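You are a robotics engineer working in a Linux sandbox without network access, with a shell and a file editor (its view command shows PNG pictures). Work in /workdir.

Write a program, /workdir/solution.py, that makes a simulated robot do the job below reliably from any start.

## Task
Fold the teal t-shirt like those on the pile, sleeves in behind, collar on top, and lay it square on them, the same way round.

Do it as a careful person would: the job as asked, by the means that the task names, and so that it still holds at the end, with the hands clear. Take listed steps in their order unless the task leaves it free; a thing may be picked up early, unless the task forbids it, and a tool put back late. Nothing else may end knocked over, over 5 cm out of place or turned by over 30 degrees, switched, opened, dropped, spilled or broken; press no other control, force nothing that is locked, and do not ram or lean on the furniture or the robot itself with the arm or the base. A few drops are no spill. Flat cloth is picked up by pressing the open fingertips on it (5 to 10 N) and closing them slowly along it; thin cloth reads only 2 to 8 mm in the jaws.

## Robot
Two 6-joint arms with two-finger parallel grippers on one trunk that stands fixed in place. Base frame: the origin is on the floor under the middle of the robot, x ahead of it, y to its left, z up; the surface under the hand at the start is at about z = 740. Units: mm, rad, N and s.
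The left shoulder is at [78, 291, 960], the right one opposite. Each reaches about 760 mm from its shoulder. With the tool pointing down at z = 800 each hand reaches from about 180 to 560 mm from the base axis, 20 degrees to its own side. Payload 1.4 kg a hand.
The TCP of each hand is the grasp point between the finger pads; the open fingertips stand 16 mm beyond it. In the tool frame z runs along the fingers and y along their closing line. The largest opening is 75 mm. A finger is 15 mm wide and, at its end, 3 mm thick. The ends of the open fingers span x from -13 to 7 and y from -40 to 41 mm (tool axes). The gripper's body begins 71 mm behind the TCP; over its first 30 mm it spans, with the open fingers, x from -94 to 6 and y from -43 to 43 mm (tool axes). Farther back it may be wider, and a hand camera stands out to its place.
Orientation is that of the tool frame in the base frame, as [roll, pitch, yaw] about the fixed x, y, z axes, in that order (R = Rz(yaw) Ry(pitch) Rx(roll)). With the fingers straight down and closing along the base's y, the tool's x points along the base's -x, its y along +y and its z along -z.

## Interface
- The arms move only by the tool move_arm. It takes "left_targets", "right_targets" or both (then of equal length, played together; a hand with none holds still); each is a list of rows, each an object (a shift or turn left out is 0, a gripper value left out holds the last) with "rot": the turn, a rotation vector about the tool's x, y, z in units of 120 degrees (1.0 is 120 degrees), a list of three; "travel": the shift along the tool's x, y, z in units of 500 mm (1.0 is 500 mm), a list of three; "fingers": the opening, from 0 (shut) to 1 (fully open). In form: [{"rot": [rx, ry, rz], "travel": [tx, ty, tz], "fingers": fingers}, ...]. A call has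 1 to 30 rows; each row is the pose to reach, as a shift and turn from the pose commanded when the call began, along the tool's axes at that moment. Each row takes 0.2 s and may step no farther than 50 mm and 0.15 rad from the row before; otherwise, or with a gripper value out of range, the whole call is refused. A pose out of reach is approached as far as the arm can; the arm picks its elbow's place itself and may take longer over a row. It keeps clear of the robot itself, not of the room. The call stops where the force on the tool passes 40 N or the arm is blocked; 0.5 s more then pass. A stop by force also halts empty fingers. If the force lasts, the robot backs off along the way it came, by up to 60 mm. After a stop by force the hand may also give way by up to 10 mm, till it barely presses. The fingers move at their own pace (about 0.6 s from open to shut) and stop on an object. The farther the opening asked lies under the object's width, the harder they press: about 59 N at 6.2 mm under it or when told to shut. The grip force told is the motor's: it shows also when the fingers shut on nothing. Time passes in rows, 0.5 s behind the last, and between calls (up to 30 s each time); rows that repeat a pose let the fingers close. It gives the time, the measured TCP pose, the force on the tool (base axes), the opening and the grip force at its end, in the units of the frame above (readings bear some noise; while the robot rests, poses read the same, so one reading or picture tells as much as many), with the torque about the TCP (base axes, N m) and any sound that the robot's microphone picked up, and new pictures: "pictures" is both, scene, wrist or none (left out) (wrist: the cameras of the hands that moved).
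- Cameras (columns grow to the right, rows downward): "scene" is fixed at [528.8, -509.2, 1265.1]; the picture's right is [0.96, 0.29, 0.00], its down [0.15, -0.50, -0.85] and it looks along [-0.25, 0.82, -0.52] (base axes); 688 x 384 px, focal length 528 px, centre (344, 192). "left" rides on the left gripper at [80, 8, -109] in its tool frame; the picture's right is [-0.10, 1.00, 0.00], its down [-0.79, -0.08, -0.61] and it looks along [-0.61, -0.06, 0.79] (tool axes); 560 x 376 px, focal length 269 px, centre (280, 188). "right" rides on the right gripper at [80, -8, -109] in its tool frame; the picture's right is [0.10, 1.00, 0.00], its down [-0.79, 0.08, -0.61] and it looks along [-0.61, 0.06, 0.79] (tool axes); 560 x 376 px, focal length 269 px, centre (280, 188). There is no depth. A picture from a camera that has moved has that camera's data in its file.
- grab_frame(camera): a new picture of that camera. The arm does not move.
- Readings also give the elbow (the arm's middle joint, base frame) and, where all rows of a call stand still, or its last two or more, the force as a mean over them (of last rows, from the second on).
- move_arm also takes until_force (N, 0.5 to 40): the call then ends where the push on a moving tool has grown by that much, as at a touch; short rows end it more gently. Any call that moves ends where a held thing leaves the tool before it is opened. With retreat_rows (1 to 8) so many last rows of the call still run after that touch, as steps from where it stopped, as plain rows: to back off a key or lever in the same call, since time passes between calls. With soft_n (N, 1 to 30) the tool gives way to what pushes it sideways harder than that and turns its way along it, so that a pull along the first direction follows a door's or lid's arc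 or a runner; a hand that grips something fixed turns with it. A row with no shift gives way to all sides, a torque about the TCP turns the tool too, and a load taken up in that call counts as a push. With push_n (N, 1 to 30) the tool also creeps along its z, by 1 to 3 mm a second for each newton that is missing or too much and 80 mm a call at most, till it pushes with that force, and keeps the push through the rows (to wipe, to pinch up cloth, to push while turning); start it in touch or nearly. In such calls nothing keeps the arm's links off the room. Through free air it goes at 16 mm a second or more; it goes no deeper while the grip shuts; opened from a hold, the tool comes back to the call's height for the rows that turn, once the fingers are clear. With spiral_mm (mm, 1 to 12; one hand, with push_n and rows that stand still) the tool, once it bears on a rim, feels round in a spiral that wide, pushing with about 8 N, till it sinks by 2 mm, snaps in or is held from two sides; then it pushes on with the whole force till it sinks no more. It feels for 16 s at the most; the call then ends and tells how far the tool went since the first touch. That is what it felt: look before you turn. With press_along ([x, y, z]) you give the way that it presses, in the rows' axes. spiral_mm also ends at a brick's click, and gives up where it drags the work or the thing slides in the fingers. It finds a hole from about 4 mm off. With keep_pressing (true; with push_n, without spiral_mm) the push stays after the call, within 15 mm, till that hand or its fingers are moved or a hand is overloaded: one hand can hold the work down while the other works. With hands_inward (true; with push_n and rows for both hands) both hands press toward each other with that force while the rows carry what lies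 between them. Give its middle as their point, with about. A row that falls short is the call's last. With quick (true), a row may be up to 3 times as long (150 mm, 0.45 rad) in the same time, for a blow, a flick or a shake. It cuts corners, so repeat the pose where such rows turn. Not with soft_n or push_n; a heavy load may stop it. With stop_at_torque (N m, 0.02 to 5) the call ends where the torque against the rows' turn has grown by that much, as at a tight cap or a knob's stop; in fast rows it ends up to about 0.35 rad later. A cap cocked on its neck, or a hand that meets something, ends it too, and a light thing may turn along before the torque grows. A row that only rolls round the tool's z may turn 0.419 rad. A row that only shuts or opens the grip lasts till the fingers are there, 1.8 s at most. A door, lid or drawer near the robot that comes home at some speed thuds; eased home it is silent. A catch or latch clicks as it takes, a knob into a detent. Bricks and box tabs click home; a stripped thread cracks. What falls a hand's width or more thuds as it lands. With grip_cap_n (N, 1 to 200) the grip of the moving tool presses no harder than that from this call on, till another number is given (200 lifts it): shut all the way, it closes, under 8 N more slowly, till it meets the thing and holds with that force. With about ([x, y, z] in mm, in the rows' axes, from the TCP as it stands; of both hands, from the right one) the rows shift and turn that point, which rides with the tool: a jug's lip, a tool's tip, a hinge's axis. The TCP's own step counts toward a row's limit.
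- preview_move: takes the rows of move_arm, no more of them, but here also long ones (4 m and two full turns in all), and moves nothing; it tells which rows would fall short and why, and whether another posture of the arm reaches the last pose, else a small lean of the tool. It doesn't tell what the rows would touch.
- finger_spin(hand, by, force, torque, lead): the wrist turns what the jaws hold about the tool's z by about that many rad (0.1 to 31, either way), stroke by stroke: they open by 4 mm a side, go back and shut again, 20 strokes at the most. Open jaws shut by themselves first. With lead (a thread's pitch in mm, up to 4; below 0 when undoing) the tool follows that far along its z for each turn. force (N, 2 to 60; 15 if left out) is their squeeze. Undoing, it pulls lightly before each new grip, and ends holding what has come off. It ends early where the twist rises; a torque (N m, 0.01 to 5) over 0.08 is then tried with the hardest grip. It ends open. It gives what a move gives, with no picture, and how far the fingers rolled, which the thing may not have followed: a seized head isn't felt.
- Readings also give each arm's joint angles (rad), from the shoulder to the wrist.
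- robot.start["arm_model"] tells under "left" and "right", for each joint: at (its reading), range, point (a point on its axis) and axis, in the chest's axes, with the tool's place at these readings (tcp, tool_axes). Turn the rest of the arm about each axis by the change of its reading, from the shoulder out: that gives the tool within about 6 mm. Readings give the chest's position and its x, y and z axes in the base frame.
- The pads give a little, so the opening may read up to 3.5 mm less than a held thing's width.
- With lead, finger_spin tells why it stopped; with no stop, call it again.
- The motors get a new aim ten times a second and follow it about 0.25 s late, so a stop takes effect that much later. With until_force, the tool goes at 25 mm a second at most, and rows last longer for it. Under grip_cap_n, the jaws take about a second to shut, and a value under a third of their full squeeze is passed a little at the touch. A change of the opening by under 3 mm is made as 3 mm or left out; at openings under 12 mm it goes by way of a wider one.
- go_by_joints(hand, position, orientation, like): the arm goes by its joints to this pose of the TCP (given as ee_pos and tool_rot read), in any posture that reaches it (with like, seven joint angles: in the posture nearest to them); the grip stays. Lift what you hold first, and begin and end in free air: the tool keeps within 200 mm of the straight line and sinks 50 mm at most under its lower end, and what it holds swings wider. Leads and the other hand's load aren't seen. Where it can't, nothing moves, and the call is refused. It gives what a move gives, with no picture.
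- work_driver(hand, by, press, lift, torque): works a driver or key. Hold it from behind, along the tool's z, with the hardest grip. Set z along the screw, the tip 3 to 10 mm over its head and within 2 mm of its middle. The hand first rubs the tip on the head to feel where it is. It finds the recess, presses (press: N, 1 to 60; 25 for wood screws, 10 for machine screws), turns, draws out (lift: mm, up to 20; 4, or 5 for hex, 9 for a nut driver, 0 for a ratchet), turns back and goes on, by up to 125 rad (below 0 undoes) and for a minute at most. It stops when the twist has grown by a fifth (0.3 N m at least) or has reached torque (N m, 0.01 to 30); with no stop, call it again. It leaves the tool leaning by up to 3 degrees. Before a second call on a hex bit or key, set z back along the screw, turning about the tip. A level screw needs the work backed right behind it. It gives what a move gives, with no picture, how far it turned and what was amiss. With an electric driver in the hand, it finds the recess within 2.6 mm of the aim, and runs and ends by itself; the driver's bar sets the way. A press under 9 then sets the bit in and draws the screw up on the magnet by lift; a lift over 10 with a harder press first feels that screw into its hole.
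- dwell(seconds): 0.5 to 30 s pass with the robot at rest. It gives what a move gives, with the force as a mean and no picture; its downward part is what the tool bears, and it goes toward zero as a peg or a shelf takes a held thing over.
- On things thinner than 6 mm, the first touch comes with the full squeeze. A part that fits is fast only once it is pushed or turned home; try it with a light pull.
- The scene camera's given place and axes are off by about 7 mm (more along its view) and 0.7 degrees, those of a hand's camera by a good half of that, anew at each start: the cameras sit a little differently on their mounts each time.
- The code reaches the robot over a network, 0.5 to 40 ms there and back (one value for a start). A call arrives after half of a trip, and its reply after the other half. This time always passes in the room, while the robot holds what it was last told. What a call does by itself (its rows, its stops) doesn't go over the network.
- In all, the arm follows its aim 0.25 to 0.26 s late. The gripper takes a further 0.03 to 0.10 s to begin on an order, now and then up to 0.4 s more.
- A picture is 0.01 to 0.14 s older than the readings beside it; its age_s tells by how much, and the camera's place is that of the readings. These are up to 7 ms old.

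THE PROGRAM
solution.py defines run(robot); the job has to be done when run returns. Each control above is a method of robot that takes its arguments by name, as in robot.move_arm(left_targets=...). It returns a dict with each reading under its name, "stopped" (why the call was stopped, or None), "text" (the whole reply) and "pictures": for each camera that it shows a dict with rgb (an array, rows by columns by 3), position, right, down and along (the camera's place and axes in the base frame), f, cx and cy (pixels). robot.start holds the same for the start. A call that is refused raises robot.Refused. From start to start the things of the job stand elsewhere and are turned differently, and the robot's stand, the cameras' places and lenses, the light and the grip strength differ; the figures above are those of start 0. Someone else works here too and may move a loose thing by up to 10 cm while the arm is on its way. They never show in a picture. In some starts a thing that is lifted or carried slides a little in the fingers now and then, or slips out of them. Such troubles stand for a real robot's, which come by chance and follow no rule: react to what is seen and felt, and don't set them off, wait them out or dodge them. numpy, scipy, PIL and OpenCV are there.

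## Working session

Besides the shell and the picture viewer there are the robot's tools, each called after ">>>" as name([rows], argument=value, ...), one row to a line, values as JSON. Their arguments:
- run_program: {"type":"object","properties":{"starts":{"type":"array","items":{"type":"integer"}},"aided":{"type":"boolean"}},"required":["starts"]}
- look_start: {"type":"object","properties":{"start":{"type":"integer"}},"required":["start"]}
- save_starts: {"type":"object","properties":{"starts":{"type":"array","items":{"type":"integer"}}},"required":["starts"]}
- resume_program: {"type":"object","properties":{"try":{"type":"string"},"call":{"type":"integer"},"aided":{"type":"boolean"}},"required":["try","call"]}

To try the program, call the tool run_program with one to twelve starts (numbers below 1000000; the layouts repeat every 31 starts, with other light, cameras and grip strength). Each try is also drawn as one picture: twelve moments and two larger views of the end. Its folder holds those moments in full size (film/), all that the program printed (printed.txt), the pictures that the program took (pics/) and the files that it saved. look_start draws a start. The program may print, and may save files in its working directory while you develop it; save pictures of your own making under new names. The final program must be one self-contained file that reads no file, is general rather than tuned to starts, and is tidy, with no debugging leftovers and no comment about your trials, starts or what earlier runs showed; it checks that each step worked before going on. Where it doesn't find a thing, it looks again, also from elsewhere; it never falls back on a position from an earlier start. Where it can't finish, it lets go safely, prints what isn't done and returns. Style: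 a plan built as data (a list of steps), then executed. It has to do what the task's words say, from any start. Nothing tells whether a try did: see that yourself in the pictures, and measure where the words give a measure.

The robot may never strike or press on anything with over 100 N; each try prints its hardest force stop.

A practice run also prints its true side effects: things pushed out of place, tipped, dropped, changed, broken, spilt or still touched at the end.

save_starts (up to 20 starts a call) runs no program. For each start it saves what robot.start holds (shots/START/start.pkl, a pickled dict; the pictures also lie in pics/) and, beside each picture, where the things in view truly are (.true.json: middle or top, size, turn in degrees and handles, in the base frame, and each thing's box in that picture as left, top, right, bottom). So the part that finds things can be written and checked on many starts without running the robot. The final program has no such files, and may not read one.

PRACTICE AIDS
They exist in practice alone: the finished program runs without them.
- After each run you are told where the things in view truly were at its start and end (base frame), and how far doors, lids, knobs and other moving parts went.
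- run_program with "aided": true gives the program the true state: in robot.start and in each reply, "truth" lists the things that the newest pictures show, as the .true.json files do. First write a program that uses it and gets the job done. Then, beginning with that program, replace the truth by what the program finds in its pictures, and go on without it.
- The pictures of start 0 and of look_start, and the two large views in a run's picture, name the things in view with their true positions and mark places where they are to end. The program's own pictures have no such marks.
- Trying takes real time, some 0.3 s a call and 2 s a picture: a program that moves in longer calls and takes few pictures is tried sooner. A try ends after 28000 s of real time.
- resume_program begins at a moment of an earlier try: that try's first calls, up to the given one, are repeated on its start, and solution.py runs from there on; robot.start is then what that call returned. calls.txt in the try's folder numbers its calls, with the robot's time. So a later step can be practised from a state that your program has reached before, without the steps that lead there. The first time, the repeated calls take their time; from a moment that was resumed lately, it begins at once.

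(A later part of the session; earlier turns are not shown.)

```bash
cd /workdir; ls; wc -l p*.py; cat p5_job.py
```

```text
col.py
coldata.pkl
colfit.py
colfit2.py
colfit3.py
cp.py
crop.py
cv.py
dbg.py
dry.py
e10.py
e11.py
e12.py
e13.py
e14.py
e15.py
e16.py
e17.py
e18.py
e19.py
e2.py
e20.py
e21.py
e22.py
e23.py
e24.py
e25.py
e26.py
e27.py
e28.py
e29.py
e3.py
e4.py
e5.py
e6.py
e7.py
e8.py
e9.py
f14.py
f16.py
f18.py
f25.py
f5.py
f8.py
ff.py
fit1.pkl
fit2.pkl
fs.py
ft.py
gg.py
gv.py
gw.py
h1.py
kin.py
ld.py
lg.sh
lib0.py
lib1.py
log.txt
m2.py
mk.py
mont.py
old_p4_049.txt
old_p4_055.txt
old_p4_058.txt
old_p5_058.txt
ov.py
p1_arm.py
p2_eye.py
p3_move.py
p4_push.py
p5_job.py
pics
rect.py
runs
shots
sl.py
solution.py
sq.py
start0
t1.py
t2.py
t3.py
t4.py
t5.py
top.py
tp.sh
tv.py
u1.py
u2.py
v0.py
v1.py
v2.py
v3.py
v4.py
v5.py
v6.py
w1.py
w2.py
w3.py
w4.py
w5.py
w6.py
w7.py
w8.py
x1.py
x2.py
x3.py
x4.py
x5.py
x6.py
y1.py
y2.py
y3.py
y4.py
z1.py
z2.py
z3.py
z4.py
  245 p1_arm.py
  336 p2_eye.py
  115 p3_move.py
  116 p4_push.py
  430 p5_job.py
 1242 total


# ---------------------------------------------------------------- finding and holding the shirt

WORK_SPOT, PILE_SPOT = np.array([450.0, 0.0]), np.array([410.0, -420.0])
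GOOD_MATCH = 0.6
TRIES = 4
EMPTY_GAP = 0.6

# How to pinch: the opening to begin with, how deep under the table to aim, the least gap of a good hold,
# and how far ahead of its first place a hand that has less tries again.
Pinch = namedtuple('Pinch', 'opening depth least asides')


class Job:
    """What is known of the shirt and the pile, and the ways to look at them and to take hold."""

    def __init__(self, robot):
        self.arms = Arms(robot)
        self.shirt = Shape(FLAT, Frame(*(WORK_SPOT - [200.0, 0.0]), 10.0))
        self.pile = self.home = None
        self.flat_views, self.earlier_calibration = [], self.arms.calibration

    def views_from(self, poses):
        if not self.arms.travel(poses, fingers=1, hold=1, pictures='both'):
            self.arms.grip(poses, 1, pictures='both')
        return self.arms.views()

    def look(self, spot, yaw=60.0, distance=300.0, height=380.0):
        """Views of a spot from both hands, one at each side of it."""
        return self.views_from({'left': viewpoint(spot, -yaw, distance, height),
                                'right': viewpoint(spot, yaw, distance, height)})

    def look_right(self, spot, aside, distance=220.0, height=380.0):
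        """Views of a spot that only the right hand gets near."""
        yaw = bearing(spot[:2] - ARM_BASE['right'][:2]) + aside
        return self.views_from({'right': viewpoint(spot, yaw, distance, height)})

    def locate(self, views, guess, others):
        """The best fit of a shape, begun where it is expected and at each flower that isn't another shape's."""
        calibration, frames = self.arms.calibration, [guess.frame]
        taken = [shape.marks()[0] for shape in others]
        for view in views:
            for _, frame in view.flowers(calibration, guess.lay.print_height):
                flower = frame.at(FLOWER_U)[:2]
                if all(np.linalg.norm(flower - other) > 60 for other in taken):
                    frames.append(frame)
                    taken.append(flower)
        fits = [fit_shape(views, guess.moved_to(frame), calibration, others)[0] for frame in frames]
        return max(fits, key=lambda shape: (shape.match + 0.15 * (shape is fits[0])) * shape.plausible())

    def spots_shirt(self, views, guess):
        """Whether these views show the shirt lying that way; if so it is updated. Flat, it also calibrates the arms."""
        others = [self.pile] if self.pile and guess.lay != ON_PILE else []
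        found = self.locate(views, guess, others)
        if found.match < GOOD_MATCH or not found.plausible():
            return False
        if found.lay == FLAT:
            if np.linalg.norm(found.outline() - guess.outline(), axis=1).max() > 25:
                self.forget_views()
            self.flat_views += views
            found, self.arms.calibration = fit_shape(self.flat_views, found, self.earlier_calibration, others)
        self.shirt = found
        return True

    def forget_views(self):
        self.flat_views, self.earlier_calibration = [], self.arms.calibration

    def finds_shirt(self, guess):
        """Looks for the shirt where it is expected, and from elsewhere if it doesn't show there."""
        self.forget_views()
        spot, views = guess.middle(), []
        if guess.lay == ON_PILE:
            for aside in (-35, 55, 10):
                views += self.look_right(spot, aside, 220, 420)
            return self.spots_shirt(views, guess)
        for spot, yaw, height in ((spot, 60, 380), (spot, 25, 400), (WORK_SPOT, 45, 430)):
            views += self.look(spot, yaw, height=height)
            if self.spots_shirt(views, guess):
                return True
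        return False

    def look_again(self, guess):
        if not self.finds_shirt(guess):
            raise Trouble("the shirt doesn't lie as it should")

    def undisturbed(self, views):
        """Whether close views still show the shirt where it was."""
        shirt, calibration = self.shirt, self.arms.calibration
        if not edges_in_place(views, shirt, calibration, [self.pile]):
            return False
        return self.spots_shirt(views, shirt) if shirt.lay == FLAT else flower_in_place(views, shirt, calibration)

    def press(self, places, opening, depth):
        """Presses the fingertips on the cloth at the poses that places() gives for the shirt as it lies."""
        arms = self.arms

        def targets():
            poses = raised(places(self.shirt), -depth)
            return raised(make_room(poses, arms.others(poses), level=True)[0], depth)

        def aloft(poses):
            return apart(raised(poses, 130), 110 * (len(poses) - 1))

        confirmed = False
        for _ in range(TRIES):
            poses = targets()
            arms.travel(aloft(poses), raised(poses, 100), fingers=opening)
            arms.move(raised(poses, 2 * HOVER), step=40.0, level=True, hold=1, pictures='wrist')
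            if self.undisturbed(arms.views()) or confirmed:
                poses = targets()
                arms.trim(poses)
                if arms.set_down(poses, depth):
                    return poses
            arms.travel(raised(poses, 110), aloft(poses))
            before = self.shirt.marks()
            self.look_again(self.shirt)
            confirmed = np.linalg.norm(self.shirt.marks() - before, axis=1).max() < 10
        raise Trouble("the hands can't be set down on the cloth")

    def pinch(self, places, how):
        """Presses and closes the fingers. A hand that holds too little cloth tries again a little aside and deeper."""
        arms = self.arms
        for _ in range(2):
            poses = slack = self.press(places, how.opening, how.depth)
            for attempt, aside in enumerate(how.asides + (None,)):
                arms.grip(slack, 0)
                slack = {hand: pose for hand, pose in poses.items() if arms.gap(hand) < how.least}
                if not slack:
                    return poses
                if aside is None:
                    break
                arms.grip(slack, how.opening)
                slack = {hand: pose + np.r_[aside * toward(pose[3]), 0, 0, 0] for hand, pose in slack.items()}
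                arms.set_down(slack, how.depth + 2 * attempt + 2)
            arms.let_go(poses)
            self.look_again(self.shirt)
        raise Trouble('the fingers get no hold on the cloth')

    def carry(self, keys, step, **options):
        """Moves with cloth in the jaws, and tells whether that went through with the cloth still there."""
        self.arms.move(*keys, step=step, fingers=0, **options)
        return not self.arms.reply['stopped'] and all(self.arms.gap(hand) > EMPTY_GAP for hand in keys[0])

    def release(self, hands, **options):
        """Lets go; a hand that still holds the cloth up lowers it first."""
        poses = {hand: self.arms.pose(hand) for hand in hands if EMPTY_GAP < self.arms.gap(hand) < 15}
        lowered = {hand: np.r_[pose[:2], TABLE + 65, pose[3:]] for hand, pose in poses.items() if pose[2] > TABLE + 75}
        if lowered:
            self.arms.move(lowered, step=15.0)
        self.arms.let_go(hands, **options)

    def perform(self, action):
        """Runs an action, which may tell how the shirt should lie after it. While it lies as before, tries again."""
        for _ in range(TRIES):
            expected = action(self)
            if expected is None or (expected is not self.shirt and self.finds_shirt(expected)):
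                return
            self.look_again(self.shirt)
        raise Trouble('the shirt stays as it was')


# ---------------------------------------------------------------- the steps

def find_shirt(job):
    views = job.arms.views()
    for yaw, distance, height in ((30, 300, 400), (70, 280, 360)):
        views += job.look(WORK_SPOT, yaw, distance, height)
    seat_cameras(job.arms.calibration, views)
    if not job.spots_shirt(views, job.shirt):
        job.look_again(job.shirt)
    job.spots_shirt(job.look(job.shirt.frame.at(280), 65, 260, 310), job.shirt)


def find_pile(job):
    """Looks for the pile with the right hand, then takes it in from two sides."""
    guess = job.pile or Shape(PILE, Frame(*(PILE_SPOT - [FLOWER_U, 0.0]), 0.0))
    middle = guess.middle()
    for spot in (middle, middle + [0, -130], middle + [0, 130], PILE_SPOT, PILE_SPOT + [0, -150], PILE_SPOT + [0, 220]):
        guess = job.locate(job.look_right(spot, 10, 270, 420), guess, [job.shirt])
        if guess.match < GOOD_MATCH:
            continue
        guess = job.locate(job.look_right(guess.middle(), -35) + job.look_right(guess.middle(), 55), guess, [job.shirt])
        if guess.match > GOOD_MATCH:
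            job.pile = guess
            return
    raise Trouble("the pile can't be seen")


HEM_X, DRAG_U, DRAG_V, SKEW = 228.0, 25.0, 120.0, 10.0


def draw_near(job):
    """Drags the shirt by its hem until the fold lines are within reach.

    One that lies askew is dragged by its farther corner alone, which also sets it straighter."""
    def hem(shirt, pull=0.0, height=0.0):
        frame = shirt.frame
        return {hand: pose_at(frame.at(DRAG_U, side * DRAG_V, height) - [pull, 0, 0], frame.angle)
                for hand, side in zip(HANDS, SIDES) if side * frame.angle < SKEW}

    def way():
        return np.mean([pose[0] for pose in hem(job.shirt).values()]) - HEM_X - DRAG_U

    for _ in range(TRIES):
        if way() < 25:
            return
        job.press(hem, 0.3, 9)
        shirt, pull = job.shirt, max(way(), 0) + 8
        job.arms.move(hem(shirt, pull, -9), step=12.0, level=True, hold=1)
        job.arms.move(hem(shirt, pull - 8, 30), hem(shirt, pull - 20, 110), step=30.0)
        job.look_again(shirt.moved_to(shirt.frame._replace(x=shirt.frame.x - pull)))
    if way() > 50:
        raise Trouble("the shirt doesn't follow the hands")


# Where a side's fold line is pinched, as u and v at the hem and at the shoulder. The first crease rolls
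# outward while the second is made. The lower half is folded narrower, so that the upper half covers it.
FIRST_LINE, SECOND_LINE = ((30.0, 81.0), (392.0, 82.0)), ((30.0, 82.0), (392.0, 89.0))
SIDE_PINCH = Pinch(0.55, 18.0, 1.9, (5.0, -3.0, 9.0))
# The way of that line: inward, height, roll.
SIDE_UP = ((15, 70, 0), (70, 150, 0), (150, 190, 0))
SIDE_DOWN = ((150, 160, 12), (60, 75, 25), (10, 40, 25))
SIDE_OUT = ((0, 30, 25), (-15, 8, 25))


def fold_side(job, side, line, landing):
    """Lifts a fold line until the flap hangs, and lays it down outward over the flap in the frame landing() gives."""
    (hem_u, hem_v), (shoulder_u, shoulder_v) = line
    far, near = HANDS[::side]

    def hands(frame, inward=0.0, height=0.0, roll=0.0, stretch=3.0, tilt=20.0):
        shoulder = frame.at(shoulder_u + stretch, side * (shoulder_v - inward), height)
        hem = frame.at(hem_u - stretch, side * (hem_v - inward), height)
        return {far: pose_at(shoulder, frame.angle, tilt, -side * roll), near: pose_at(hem, frame.angle, -8, -side * roll / 2)}

    tilt = job.pinch(lambda shirt: hands(shirt.frame, stretch=0), SIDE_PINCH)[far][4]
    start, end = job.shirt.frame, landing(job.shirt.frame)
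    up, down, out = ([hands(frame, *key, tilt=tilt) for key in keys]
                     for frame, keys in ((start, SIDE_UP), (start, SIDE_DOWN), (end, SIDE_OUT)))
    if job.carry(up, 30.0, hold=2):
        job.carry(down + out, 22.0, hold=1)
    job.release(HANDS)
    return Shape(ONE_SIDE[side] if job.shirt.lay == FLAT else STRIP, end)


def fold_first_side(job):
    """Folds the side behind that leaves both folds within easy reach, and sets the shirt straight in laying it down."""
    def landing(frame, side):
        return Frame(HEM_X, side * max(0, *(side * frame.at(u)[1] for u, _ in FIRST_LINE)), 0.0)

    def reach(frame, side, v):
        return np.linalg.norm((frame.at(FIRST_LINE[1][0], side * v) - ARM_BASE[HANDS[::side][0]])[:2])

    def strain(side):
        end = landing(job.shirt.frame, side)
        return max(reach(job.shirt.frame, side, 80), reach(end, -side, 60)) + abs(end.y) / 4

    side = min(SIDES, key=strain)
    return fold_side(job, side, FIRST_LINE, lambda start: landing(start, side))


def fold_second_side(job):
    return fold_side(job, -job.shirt.lay.folded[0], SECOND_LINE, lambda start: start)


HALF_PINCH, HALF_SHARE = Pinch(0.62, 15.0, 3.0, (5.0, -3.0, 9.0)), 0.452
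# The way of the pinched middle line: ahead, height, roll.
HALF_UP = ((8, 50, 0), (30, 95, 0), (75, 138, 0), (135, 160, 0))
HALF_OVER = ((-25, 165, 10), (-65, 142, 15))
HALF_DOWN = ((-105, 90, 20), (-128, 40, 30), (-140, 14, 30))


def fold_in_half(job):
    """Lifts the strip's middle, carries it ahead, then draws it back over the lower half, which turns under."""
    def hands(shirt, ahead=0.0, height=0.0, roll=0.0, inset=17.0):
        box, length, width = shirt.box()
        u = length * (HALF_SHARE - 0.5) + ahead
        return {hand: pose_at(box.at(u, side * (width / 2 - inset), height), box.angle - 90 * side, 35, side * roll)
                for hand, side in zip(HANDS, SIDES)}

    job.pinch(hands, HALF_PINCH)
    strip = job.shirt
    for keys, step, hold in ((HALF_UP, 30.0, 1), (HALF_OVER, 35.0, 0), (HALF_DOWN, 25.0, 1)):
        if not job.carry([hands(strip, *key, inset=14) for key in keys], step, hold=hold):
            break
    job.release(HANDS)
    return Shape(BUNDLE, Frame(*strip.frame.at(HALF_DOWN[-1][0] - 15)[:2], strip.frame.angle))


PARKED = {'left': pose_at([380.0, 380.0, 980.0], -20, 15), 'right': pose_at([380.0, -480.0, 1000.0], -10, 15)}
STAGING, LINE_UP = Frame(665.0, -50.0, 5.0), 275.0
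SLIDE_U, SLIDE_YAW, SLIDE_DEPTH, SLIDE_LAG = -35.0, 25.0, 5.0, 14.0


def park(job, hands=HANDS):
    job.arms.travel({hand: PARKED[hand] for hand in hands}, fingers=1)


def slide_ahead(job):
    """Slides the folded shirt forward, which leaves room for the pile between it and the robot."""
    def hand(box, ahead=0.0, height=0.0):
        return {'right': pose_at(box.at(SLIDE_U + ahead, 0.0, height), box.angle + SLIDE_YAW, 15)}

    goal = STAGING
    while room_between(goal, job.pile.box()[0]) < 30:
        goal = goal._replace(y=goal.y + 10)
    for _ in range(TRIES):
        if miss(job.shirt.box()[0], goal, (20, 30, 9)) < 1:
            return
        park(job, ['left'])
        job.press(lambda shirt: hand(shirt.box()[0]), 1.0, SLIDE_DEPTH)
        start = job.shirt.box()[0]
        job.arms.move(hand(goal, SLIDE_LAG * np.sign(goal.x - start.x), -SLIDE_DEPTH), step=12.0, level=True, hold=1)
        job.arms.let_go(['right'], 50.0, 70.0)
        job.look_again(job.shirt.carried(start, goal))
    raise Trouble("the folded shirt doesn't follow the hand")


SKIM = 4.5


def push(job, stroke, poses, opening):
    """Makes a stroke with the fingertips just over the table, which they feel for first. Tells where the pile should be then."""
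    arms, share = job.arms, 0.0
    standing_off, *pushing, leaving = poses

    def right(pose, height):
        return raised({'right': pose}, height)

    park(job, ['left'])
    arms.travel(right(standing_off, 200), right(standing_off, 110), fingers=opening)
    for start in (standing_off, 2 * standing_off - pushing[0]):
        arms.move(right(start, 55), right(start, -15), step=14.0, level=True, hold=1)
        floor = arms.pose('right')[2] - TABLE
        if floor < 10:
            skimming = [right(pose, floor + SKIM - ride(before, pose)) for before, pose in zip(poses, pushing)]
            arms.move(right(start, floor + SKIM + 5), *skimming, step=14.0, level=True)
            reached = arms.pose('right')
            share = np.argmin([np.linalg.norm((pose - reached)[:2]) for pose in pushing]) / (len(pushing) - 1)
            arms.move(right(reached + leaving - pushing[-1], 12), level=True)
            break
        arms.move(right(start, 55), level=True)
    arms.travel(right(arms.pose('right'), 170))
    return stroke.box(share)


def steer_pile(job, goal, tolerance):
    """Pushes the pile to a goal stroke by stroke, and looks after each where it has got to."""
    loaded = job.shirt.lay == ON_PILE
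    obstacle, lean = (None, 0) if loaded else (job.shirt.box()[0], 32)
    for _ in range(2 * TRIES):
        start = job.pile.box()[0]
        stroke = miss(start, goal, tolerance) > 1 and next_stroke(start, goal, tolerance, obstacle, lean)
        if not stroke:
            break
        end = push(job, *stroke)
        if loaded:
            before = job.shirt.box()[0]
            job.look_again(job.shirt.carried(start, end))
            job.pile = job.pile.carried(before, job.shirt.box()[0])
        else:
            job.pile = job.pile.carried(start, end)
            find_pile(job)
    if miss(job.pile.box()[0], goal, tolerance) > 2:
        raise Trouble("the pile doesn't follow the hand")


def fetch_pile(job):
    """Brings the pile into line with the folded shirt, where both hands reach it."""
    job.home, box = job.home or job.pile.box()[0], job.shirt.box()[0]
    steer_pile(job, Frame(*box.at(-LINE_UP)[:2], box.angle), (20, 12, 6))


EDGE_PINCH, EDGE_U, PILE_TOP, LIFT = Pinch(0.62, 15.0, 2.4, (8.0, 16.0, 3.0)), 8.0, 42.0, 135.0
LAND_U = 6.0


def lay_on_pile(job):
    """Lifts the folded edge by its corners and draws the shirt over the pile."""
    def hands(box, ahead=0.0, height=0.0, roll=0.0, inset=14.0):
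        _, length, width = job.shirt.box()
        u = EDGE_U - length / 2 + ahead
        return {hand: pose_at(box.at(u, side * (width / 2 - inset), height), box.angle - 90 * side, 33, side * roll)
                for hand, side in zip(HANDS, SIDES)}

    job.pinch(lambda shirt: hands(shirt.box()[0], inset=17), EDGE_PINCH)
    start, pile = job.shirt.box()[0], job.pile.box()[0]
    end = Frame(*pile.at(LAND_U)[:2], pile.angle)
    job.carry([hands(start, 0, 45, 5), hands(start, -8, LIFT, 15)], 20.0)
    job.carry([hands(end, 170, LIFT + 10, 20), hands(end, 90, LIFT + 15, 22)], 20.0)
    job.arms.trim(HANDS)
    job.carry([hands(end, 35, PILE_TOP + 65, 25), hands(end, 10, PILE_TOP + 35, 27), hands(end, 0, PILE_TOP + 14, 27)], 15.0, hold=1)
    job.release(HANDS)
    park(job, ['left'])
    return Shape(ON_PILE, job.pile.frame)


def put_pile_back(job):
    steer_pile(job, job.home, (28, 22, 15))


PLAN = [
    ('find the shirt', find_shirt),
    ('find the pile', find_pile),
    ('draw the shirt within reach', draw_near),
    ('fold the first side and sleeve behind', fold_first_side),
    ('fold the second side and sleeve behind', fold_second_side),
    ('fold the lower half behind', fold_in_half),
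    ('slide the folded shirt ahead', slide_ahead),
    ('see where the pile is now', find_pile),
    ('bring the pile within reach of both hands', fetch_pile),
    ('lay the shirt on the pile', lay_on_pile),
    ('put the pile back in its place', put_pile_back),
    ('take the hands away', park),
]


def execute(job, plan):
    for index, (_, action) in enumerate(plan):
        try:
            job.perform(action)
        except (Trouble, job.arms.robot.Refused) as trouble:
            job.release(HANDS)
            print(f"Stopped, as {trouble}. Not done: {'; '.join(name for name, _ in plan[index:])}.")
            return


def run(robot):
    execute(Job(robot), PLAN)
```

```bash
cd /workdir; cat p3_move.py p4_push.py
```

```text
# ---------------------------------------------------------------- moving

ROW_SHIFT, ROW_TURN, ROWS_PER_CALL = 49.0, 8.45, 30
HOVER, FULL_GAP = 22.0, 75.0


class Arms:
    """Moves the hands through true poses, allowing for the arms' errors and for how they trail."""

    def __init__(self, robot):
        self.robot, self.reply = robot, robot.start
        self.calibration = Calibration()
        self.command = {hand: self.reading(hand) for hand in HANDS}
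        self.lag = {hand: np.zeros(6) for hand in HANDS}

    def reading(self, hand):
        return pose_of(*read_tool(self.reply, hand))

    def pose(self, hand):
        return self.calibration.adjust(hand, self.reading(hand), 1)

    def gap(self, hand):
        return self.reply[hand + '_finger_gap']

    def views(self):
        return [View(name, self.reply) for name in self.reply.get('pictures') or {}]

    def trim(self, hands):
        """Takes the hands' present lag behind their command into the moves that follow."""
        for hand in hands:
            self.lag[hand] = self.reading(hand) - self.command[hand]

    def others(self, hands):
        return {hand: pose for hand, pose in self.command.items() if hand not in hands}

    def move(self, *keys, step=25.0, shift=False, level=False, hold=0, **options):
        """Goes through the keys, each a pose for the same hands. Tells whether it got to the last."""
        hands = list(keys[0])
        others, change = self.others(hands), None
        path, last = [{hand: self.command[hand] for hand in hands}], self.command
        for key in keys:
            key = {hand: self.calibration.adjust(hand, key[hand], -1) - self.lag[hand] for hand in hands}
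            key = make_room(key, others, shift, level=level)[0]
            ways = np.array([key[hand] - last[hand] for hand in hands])
            count = int(max(np.linalg.norm(ways[:, :3], axis=1).max() / step, np.linalg.norm(ways[:, 3:], axis=1).max() / 7.5)) + 1
            for share in np.arange(1, count + 1) / count:
                poses = {hand: last[hand] + share * way for hand, way in zip(hands, ways)}
                poses, change = make_room(poses, others, shift, change, level)
                path += split_step(path[-1], poses)
            last = key
        return self.play(path[1:] + path[-1:] * hold, **options)

    def grip(self, hands, opening, **options):
        return self.play([{hand: self.command[hand] for hand in hands}], fingers=opening, **options)

    def play(self, path, fingers=None, pictures=None, **options):
        for first in range(0, len(path), ROWS_PER_CALL):
            part = path[first:first + ROWS_PER_CALL]
            call = {hand + '_targets': [row(self.command[hand], poses[hand], fingers) for poses in part] for hand in part[0]}
            if pictures and first + ROWS_PER_CALL >= len(path):
                call['pictures'] = pictures
            self.reply = self.robot.move_arm(**call, **options)
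            if self.reply['stopped'] or 'out of reach' in self.reply['text']:
                self.command.update({hand: self.reading(hand) for hand in part[0]})
                return False
            self.command.update(part[-1])
        return True

    def travel(self, *keys, **options):
        """A move through free air, which may give way to the robot itself."""
        for hand in keys[0]:
            self.lag[hand] = np.zeros(6)
        return self.move(*keys, step=45.0, shift=True, **options)

    def set_down(self, poses, depth):
        """Presses the fingertips on these places by aiming so deep below them."""
        self.move(raised(poses, HOVER), step=14.0, level=True, hold=1)
        self.trim(poses)
        return self.move(raised(poses, -depth), step=14.0, level=True, hold=1)

    def let_go(self, hands, back=30.0, rise=90.0):
        """Opens the fingers a little and draws them out of the cloth along their length."""
        self.grip(hands, min(1.0, max(0.3, *(self.gap(hand) / FULL_GAP for hand in hands))))
        drawn = {}
        for hand in hands:
            pose = self.calibration.adjust(hand, self.command[hand] + self.lag[hand], 1)
            drawn[hand] = pose - np.r_[back * tool_of(pose)[1][:, 2], 0, 0, 0]
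        self.move(drawn, step=20.0)
        self.move(raised(drawn, rise), step=40.0, shift=True)


def row(start, pose, fingers):
    (origin, axes), (tcp, turned) = tool_of(start), tool_of(pose)
    target = {'travel': ((tcp - origin) @ axes / 500).tolist(), 'rot': (turn_between(axes, turned) @ axes / 120).tolist()}
    return target if fingers is None else {**target, 'fingers': float(fingers)}


def split_step(start, end):
    """The poses from start to end in steps that one row may take."""
    size = 0.0
    for hand in end:
        (origin, axes), (tcp, turned) = tool_of(start[hand]), tool_of(end[hand])
        size = max(size, np.linalg.norm(tcp - origin) / ROW_SHIFT, np.linalg.norm(turn_between(axes, turned)) / ROW_TURN)
    count = 1 if size < 1 else int(1.2 * size) + 1
    return [{hand: start[hand] + (end[hand] - start[hand]) * (index + 1) / count for hand in end} for index in range(count)]


def viewpoint(spot, yaw, distance=300.0, height=380.0):
    """The pose from which a hand's camera has a spot in the part of its picture that the fingers leave free."""
    pose = pose_at(np.zeros(3), yaw, np.degrees(np.arctan2(distance, height)) - 19)
    camera = np.r_[spot[:2], TABLE + height] - distance * toward(yaw)
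    pose[:3] = camera - tool_of(pose)[1] @ (CAMERA - FINGERTIP)
    return pose


# ---------------------------------------------------------------- pushing the pile

# The pile slips along the fingers, so it only goes square to the face that is pushed, on a curve that
# depends on where the face is pushed. A face: that way, its distance from the middle, the tightest curve in degrees a mm.
Face = namedtuple('Face', 'way depth bend')
FROM_RIGHT, FROM_LEFT, FROM_FAR = FACES = Face(90, 98.0, 0.3), Face(-90, 91.0, 0.3), Face(180, 122.0, 0.12)
HALF_SIZE, SPREAD, STANDOFF = np.array([118.0, 95.0]), 105.0, 30.0
# The right hand pushes the lowest shirt with the straight backs of its fingers, tips first. Where the wrist
# can't turn them square to the face, it pushes a short way with the shut fingers held aslant.
Pusher = namedtuple('Pusher', 'slant tilt opening longest')
PUSHERS = Pusher(0, -8, 1.0, 500), Pusher(-30, -14, 0.05, 110), Pusher(30, -14, 0.05, 110)


class Stroke(namedtuple('Stroke', 'start face length swing')):
    """A push of the pile along a steady curve."""

    def box(self, share=1.0):
        swing = share * self.swing
        chord = share * self.length * np.sinc(swing / 360) * toward(self.start.angle + self.face.way + swing / 2)
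        return Frame(*(self.start.at(0) + chord)[:2], self.start.angle + swing)

    def shares(self):
        return np.linspace(0, 1, int(self.length / 25) + 2)

    def effort(self):
        return 0.4 + self.length / 300 + 0.4 * (self.swing / self.face.bend / (self.length + 1)) ** 4

    def fingers(self, pusher, share, off, aside, lean):
        """The pushing hand's pose, tilted up to that lean where it has to be; None where it doesn't reach."""
        box = self.box(share)
        face = box._replace(angle=box.angle + self.face.way)
        point = face.at(-self.face.depth - off, aside - SPREAD ** 2 * np.radians(self.swing) / self.length)
        for tilt in np.arange(pusher.tilt, max(lean, off / 3) + 1, 4):
            pose = pose_at(point, wrap(face.angle + 180 + pusher.slant), tilt)
            if clearances({'right': pose}).min() > CLEARANCE:
                return pose
        return None

    def doable(self, lean):
        """The longest part of the stroke that the hand can make, its poses from standing off to standing off, its opening."""
        for pusher in PUSHERS:
            for aside in (0, -18, 18) if pusher.slant == 0 else (0,):
                poses, part = [self.fingers(pusher, 0, STANDOFF, aside, lean)], None
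                for share in self.shares() if poses[0] is not None else ():
                    pushing, leaving = (self.fingers(pusher, share, off, aside, lean) for off in (0, STANDOFF))
                    if pushing is None or leaving is None or share * self.length > pusher.longest:
                        break
                    poses.append(pushing)
                    if share == 1 or share * self.length > 70:
                        part = self._replace(length=share * self.length, swing=share * self.swing), poses + [leaving], pusher.opening
                if part:
                    return part
        return None


def ride(pose, following):
    """How far above its command joint friction keeps the right hand on its way from a pose to the following one."""
    def reach(point):
        return np.linalg.norm((point - ARM_BASE['right'])[:2])

    start, end = (reach(tcp + axes @ WRIST) for tcp, axes in map(tool_of, (pose, following)))
    return 0.018 * (reach(pose[:3]) - 215) * (1 if end >= start else -1) - 1


def miss(box, goal, tolerance):
    """How far a frame is from a goal, in units of the tolerance along it, across it and in heading."""
    return np.linalg.norm(np.r_[goal.to_local(box.at(0)), box.angle - goal.angle] / tolerance)


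def room_between(one, other):
    """The gap between two folded shirts with these middles, below zero where they overlap."""
    gaps = []
    for box, neighbour in ((one, other), (other, one)):
        corners = box.to_local(neighbour.to_world(HALF_SIZE * [(1, 1), (1, -1), (-1, -1), (-1, 1)]))
        gaps += list(np.maximum(corners.min(0), -corners.max(0)) - HALF_SIZE)
    return max(gaps)


def closing_strokes(start, goal, tolerance):
    """For each face that lies away from a goal, the stroke that ends nearest to the goal."""
    chord = start.to_local(goal.at(0))
    distance = np.linalg.norm(chord) + 1e-3
    weights = np.array([np.radians(distance / 2) / tolerance[0], 1 / tolerance[2]]) ** 2
    for face in FACES:
        course, most = wrap(bearing(chord) - face.way), face.bend * distance
        swing = np.clip(np.average([2 * course, goal.angle - start.angle], weights=weights), -most, most)
        if abs(course) < 60:
            yield Stroke(start, face, distance * np.cos(np.radians(course - swing / 2)) / np.sinc(swing / 360), swing)


def next_stroke(start, goal, tolerance, obstacle, lean):
    """The first stroke of the easiest way to a goal that keeps clear of the obstacle, as doable() gives it.

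    None where no stroke is of use."""
    def cost(strokes):
        return 2 * max(miss(strokes[-1].box(), goal, tolerance), 0.4) + sum(stroke.effort() for stroke in strokes)

    def clear(strokes):
        boxes = (stroke.box(share) for stroke in strokes for share in stroke.shares()[1:])
        return obstacle is None or all(room_between(box, obstacle) > 8 for box in boxes)

    ways = []
    for pull in [[]] + [[Stroke(start, FROM_FAR, length, swing)] for length in (40, 80, 120) for swing in (0, length * FROM_FAR.bend)]:
        box = pull[0].box() if pull else start
        curves = [Stroke(box, face, length, share * face.bend * length) for face in (FROM_RIGHT, FROM_LEFT)
                  for length in range(60, 340, 30) for share in np.linspace(-1, 1, 21)]
        ways += [pull + [last] for last in closing_strokes(box, goal, tolerance)]
        ways += [pull + [curve, last] for curve in curves for last in closing_strokes(curve.box(), goal, tolerance)]
    for strokes in filter(clear, sorted(ways, key=cost)[:400]):
        if cost(strokes) > 2 * miss(start, goal, tolerance):
            break
        if all(stroke.doable(lean) for stroke in strokes):
            return strokes[0].doable(lean)
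    return None
```

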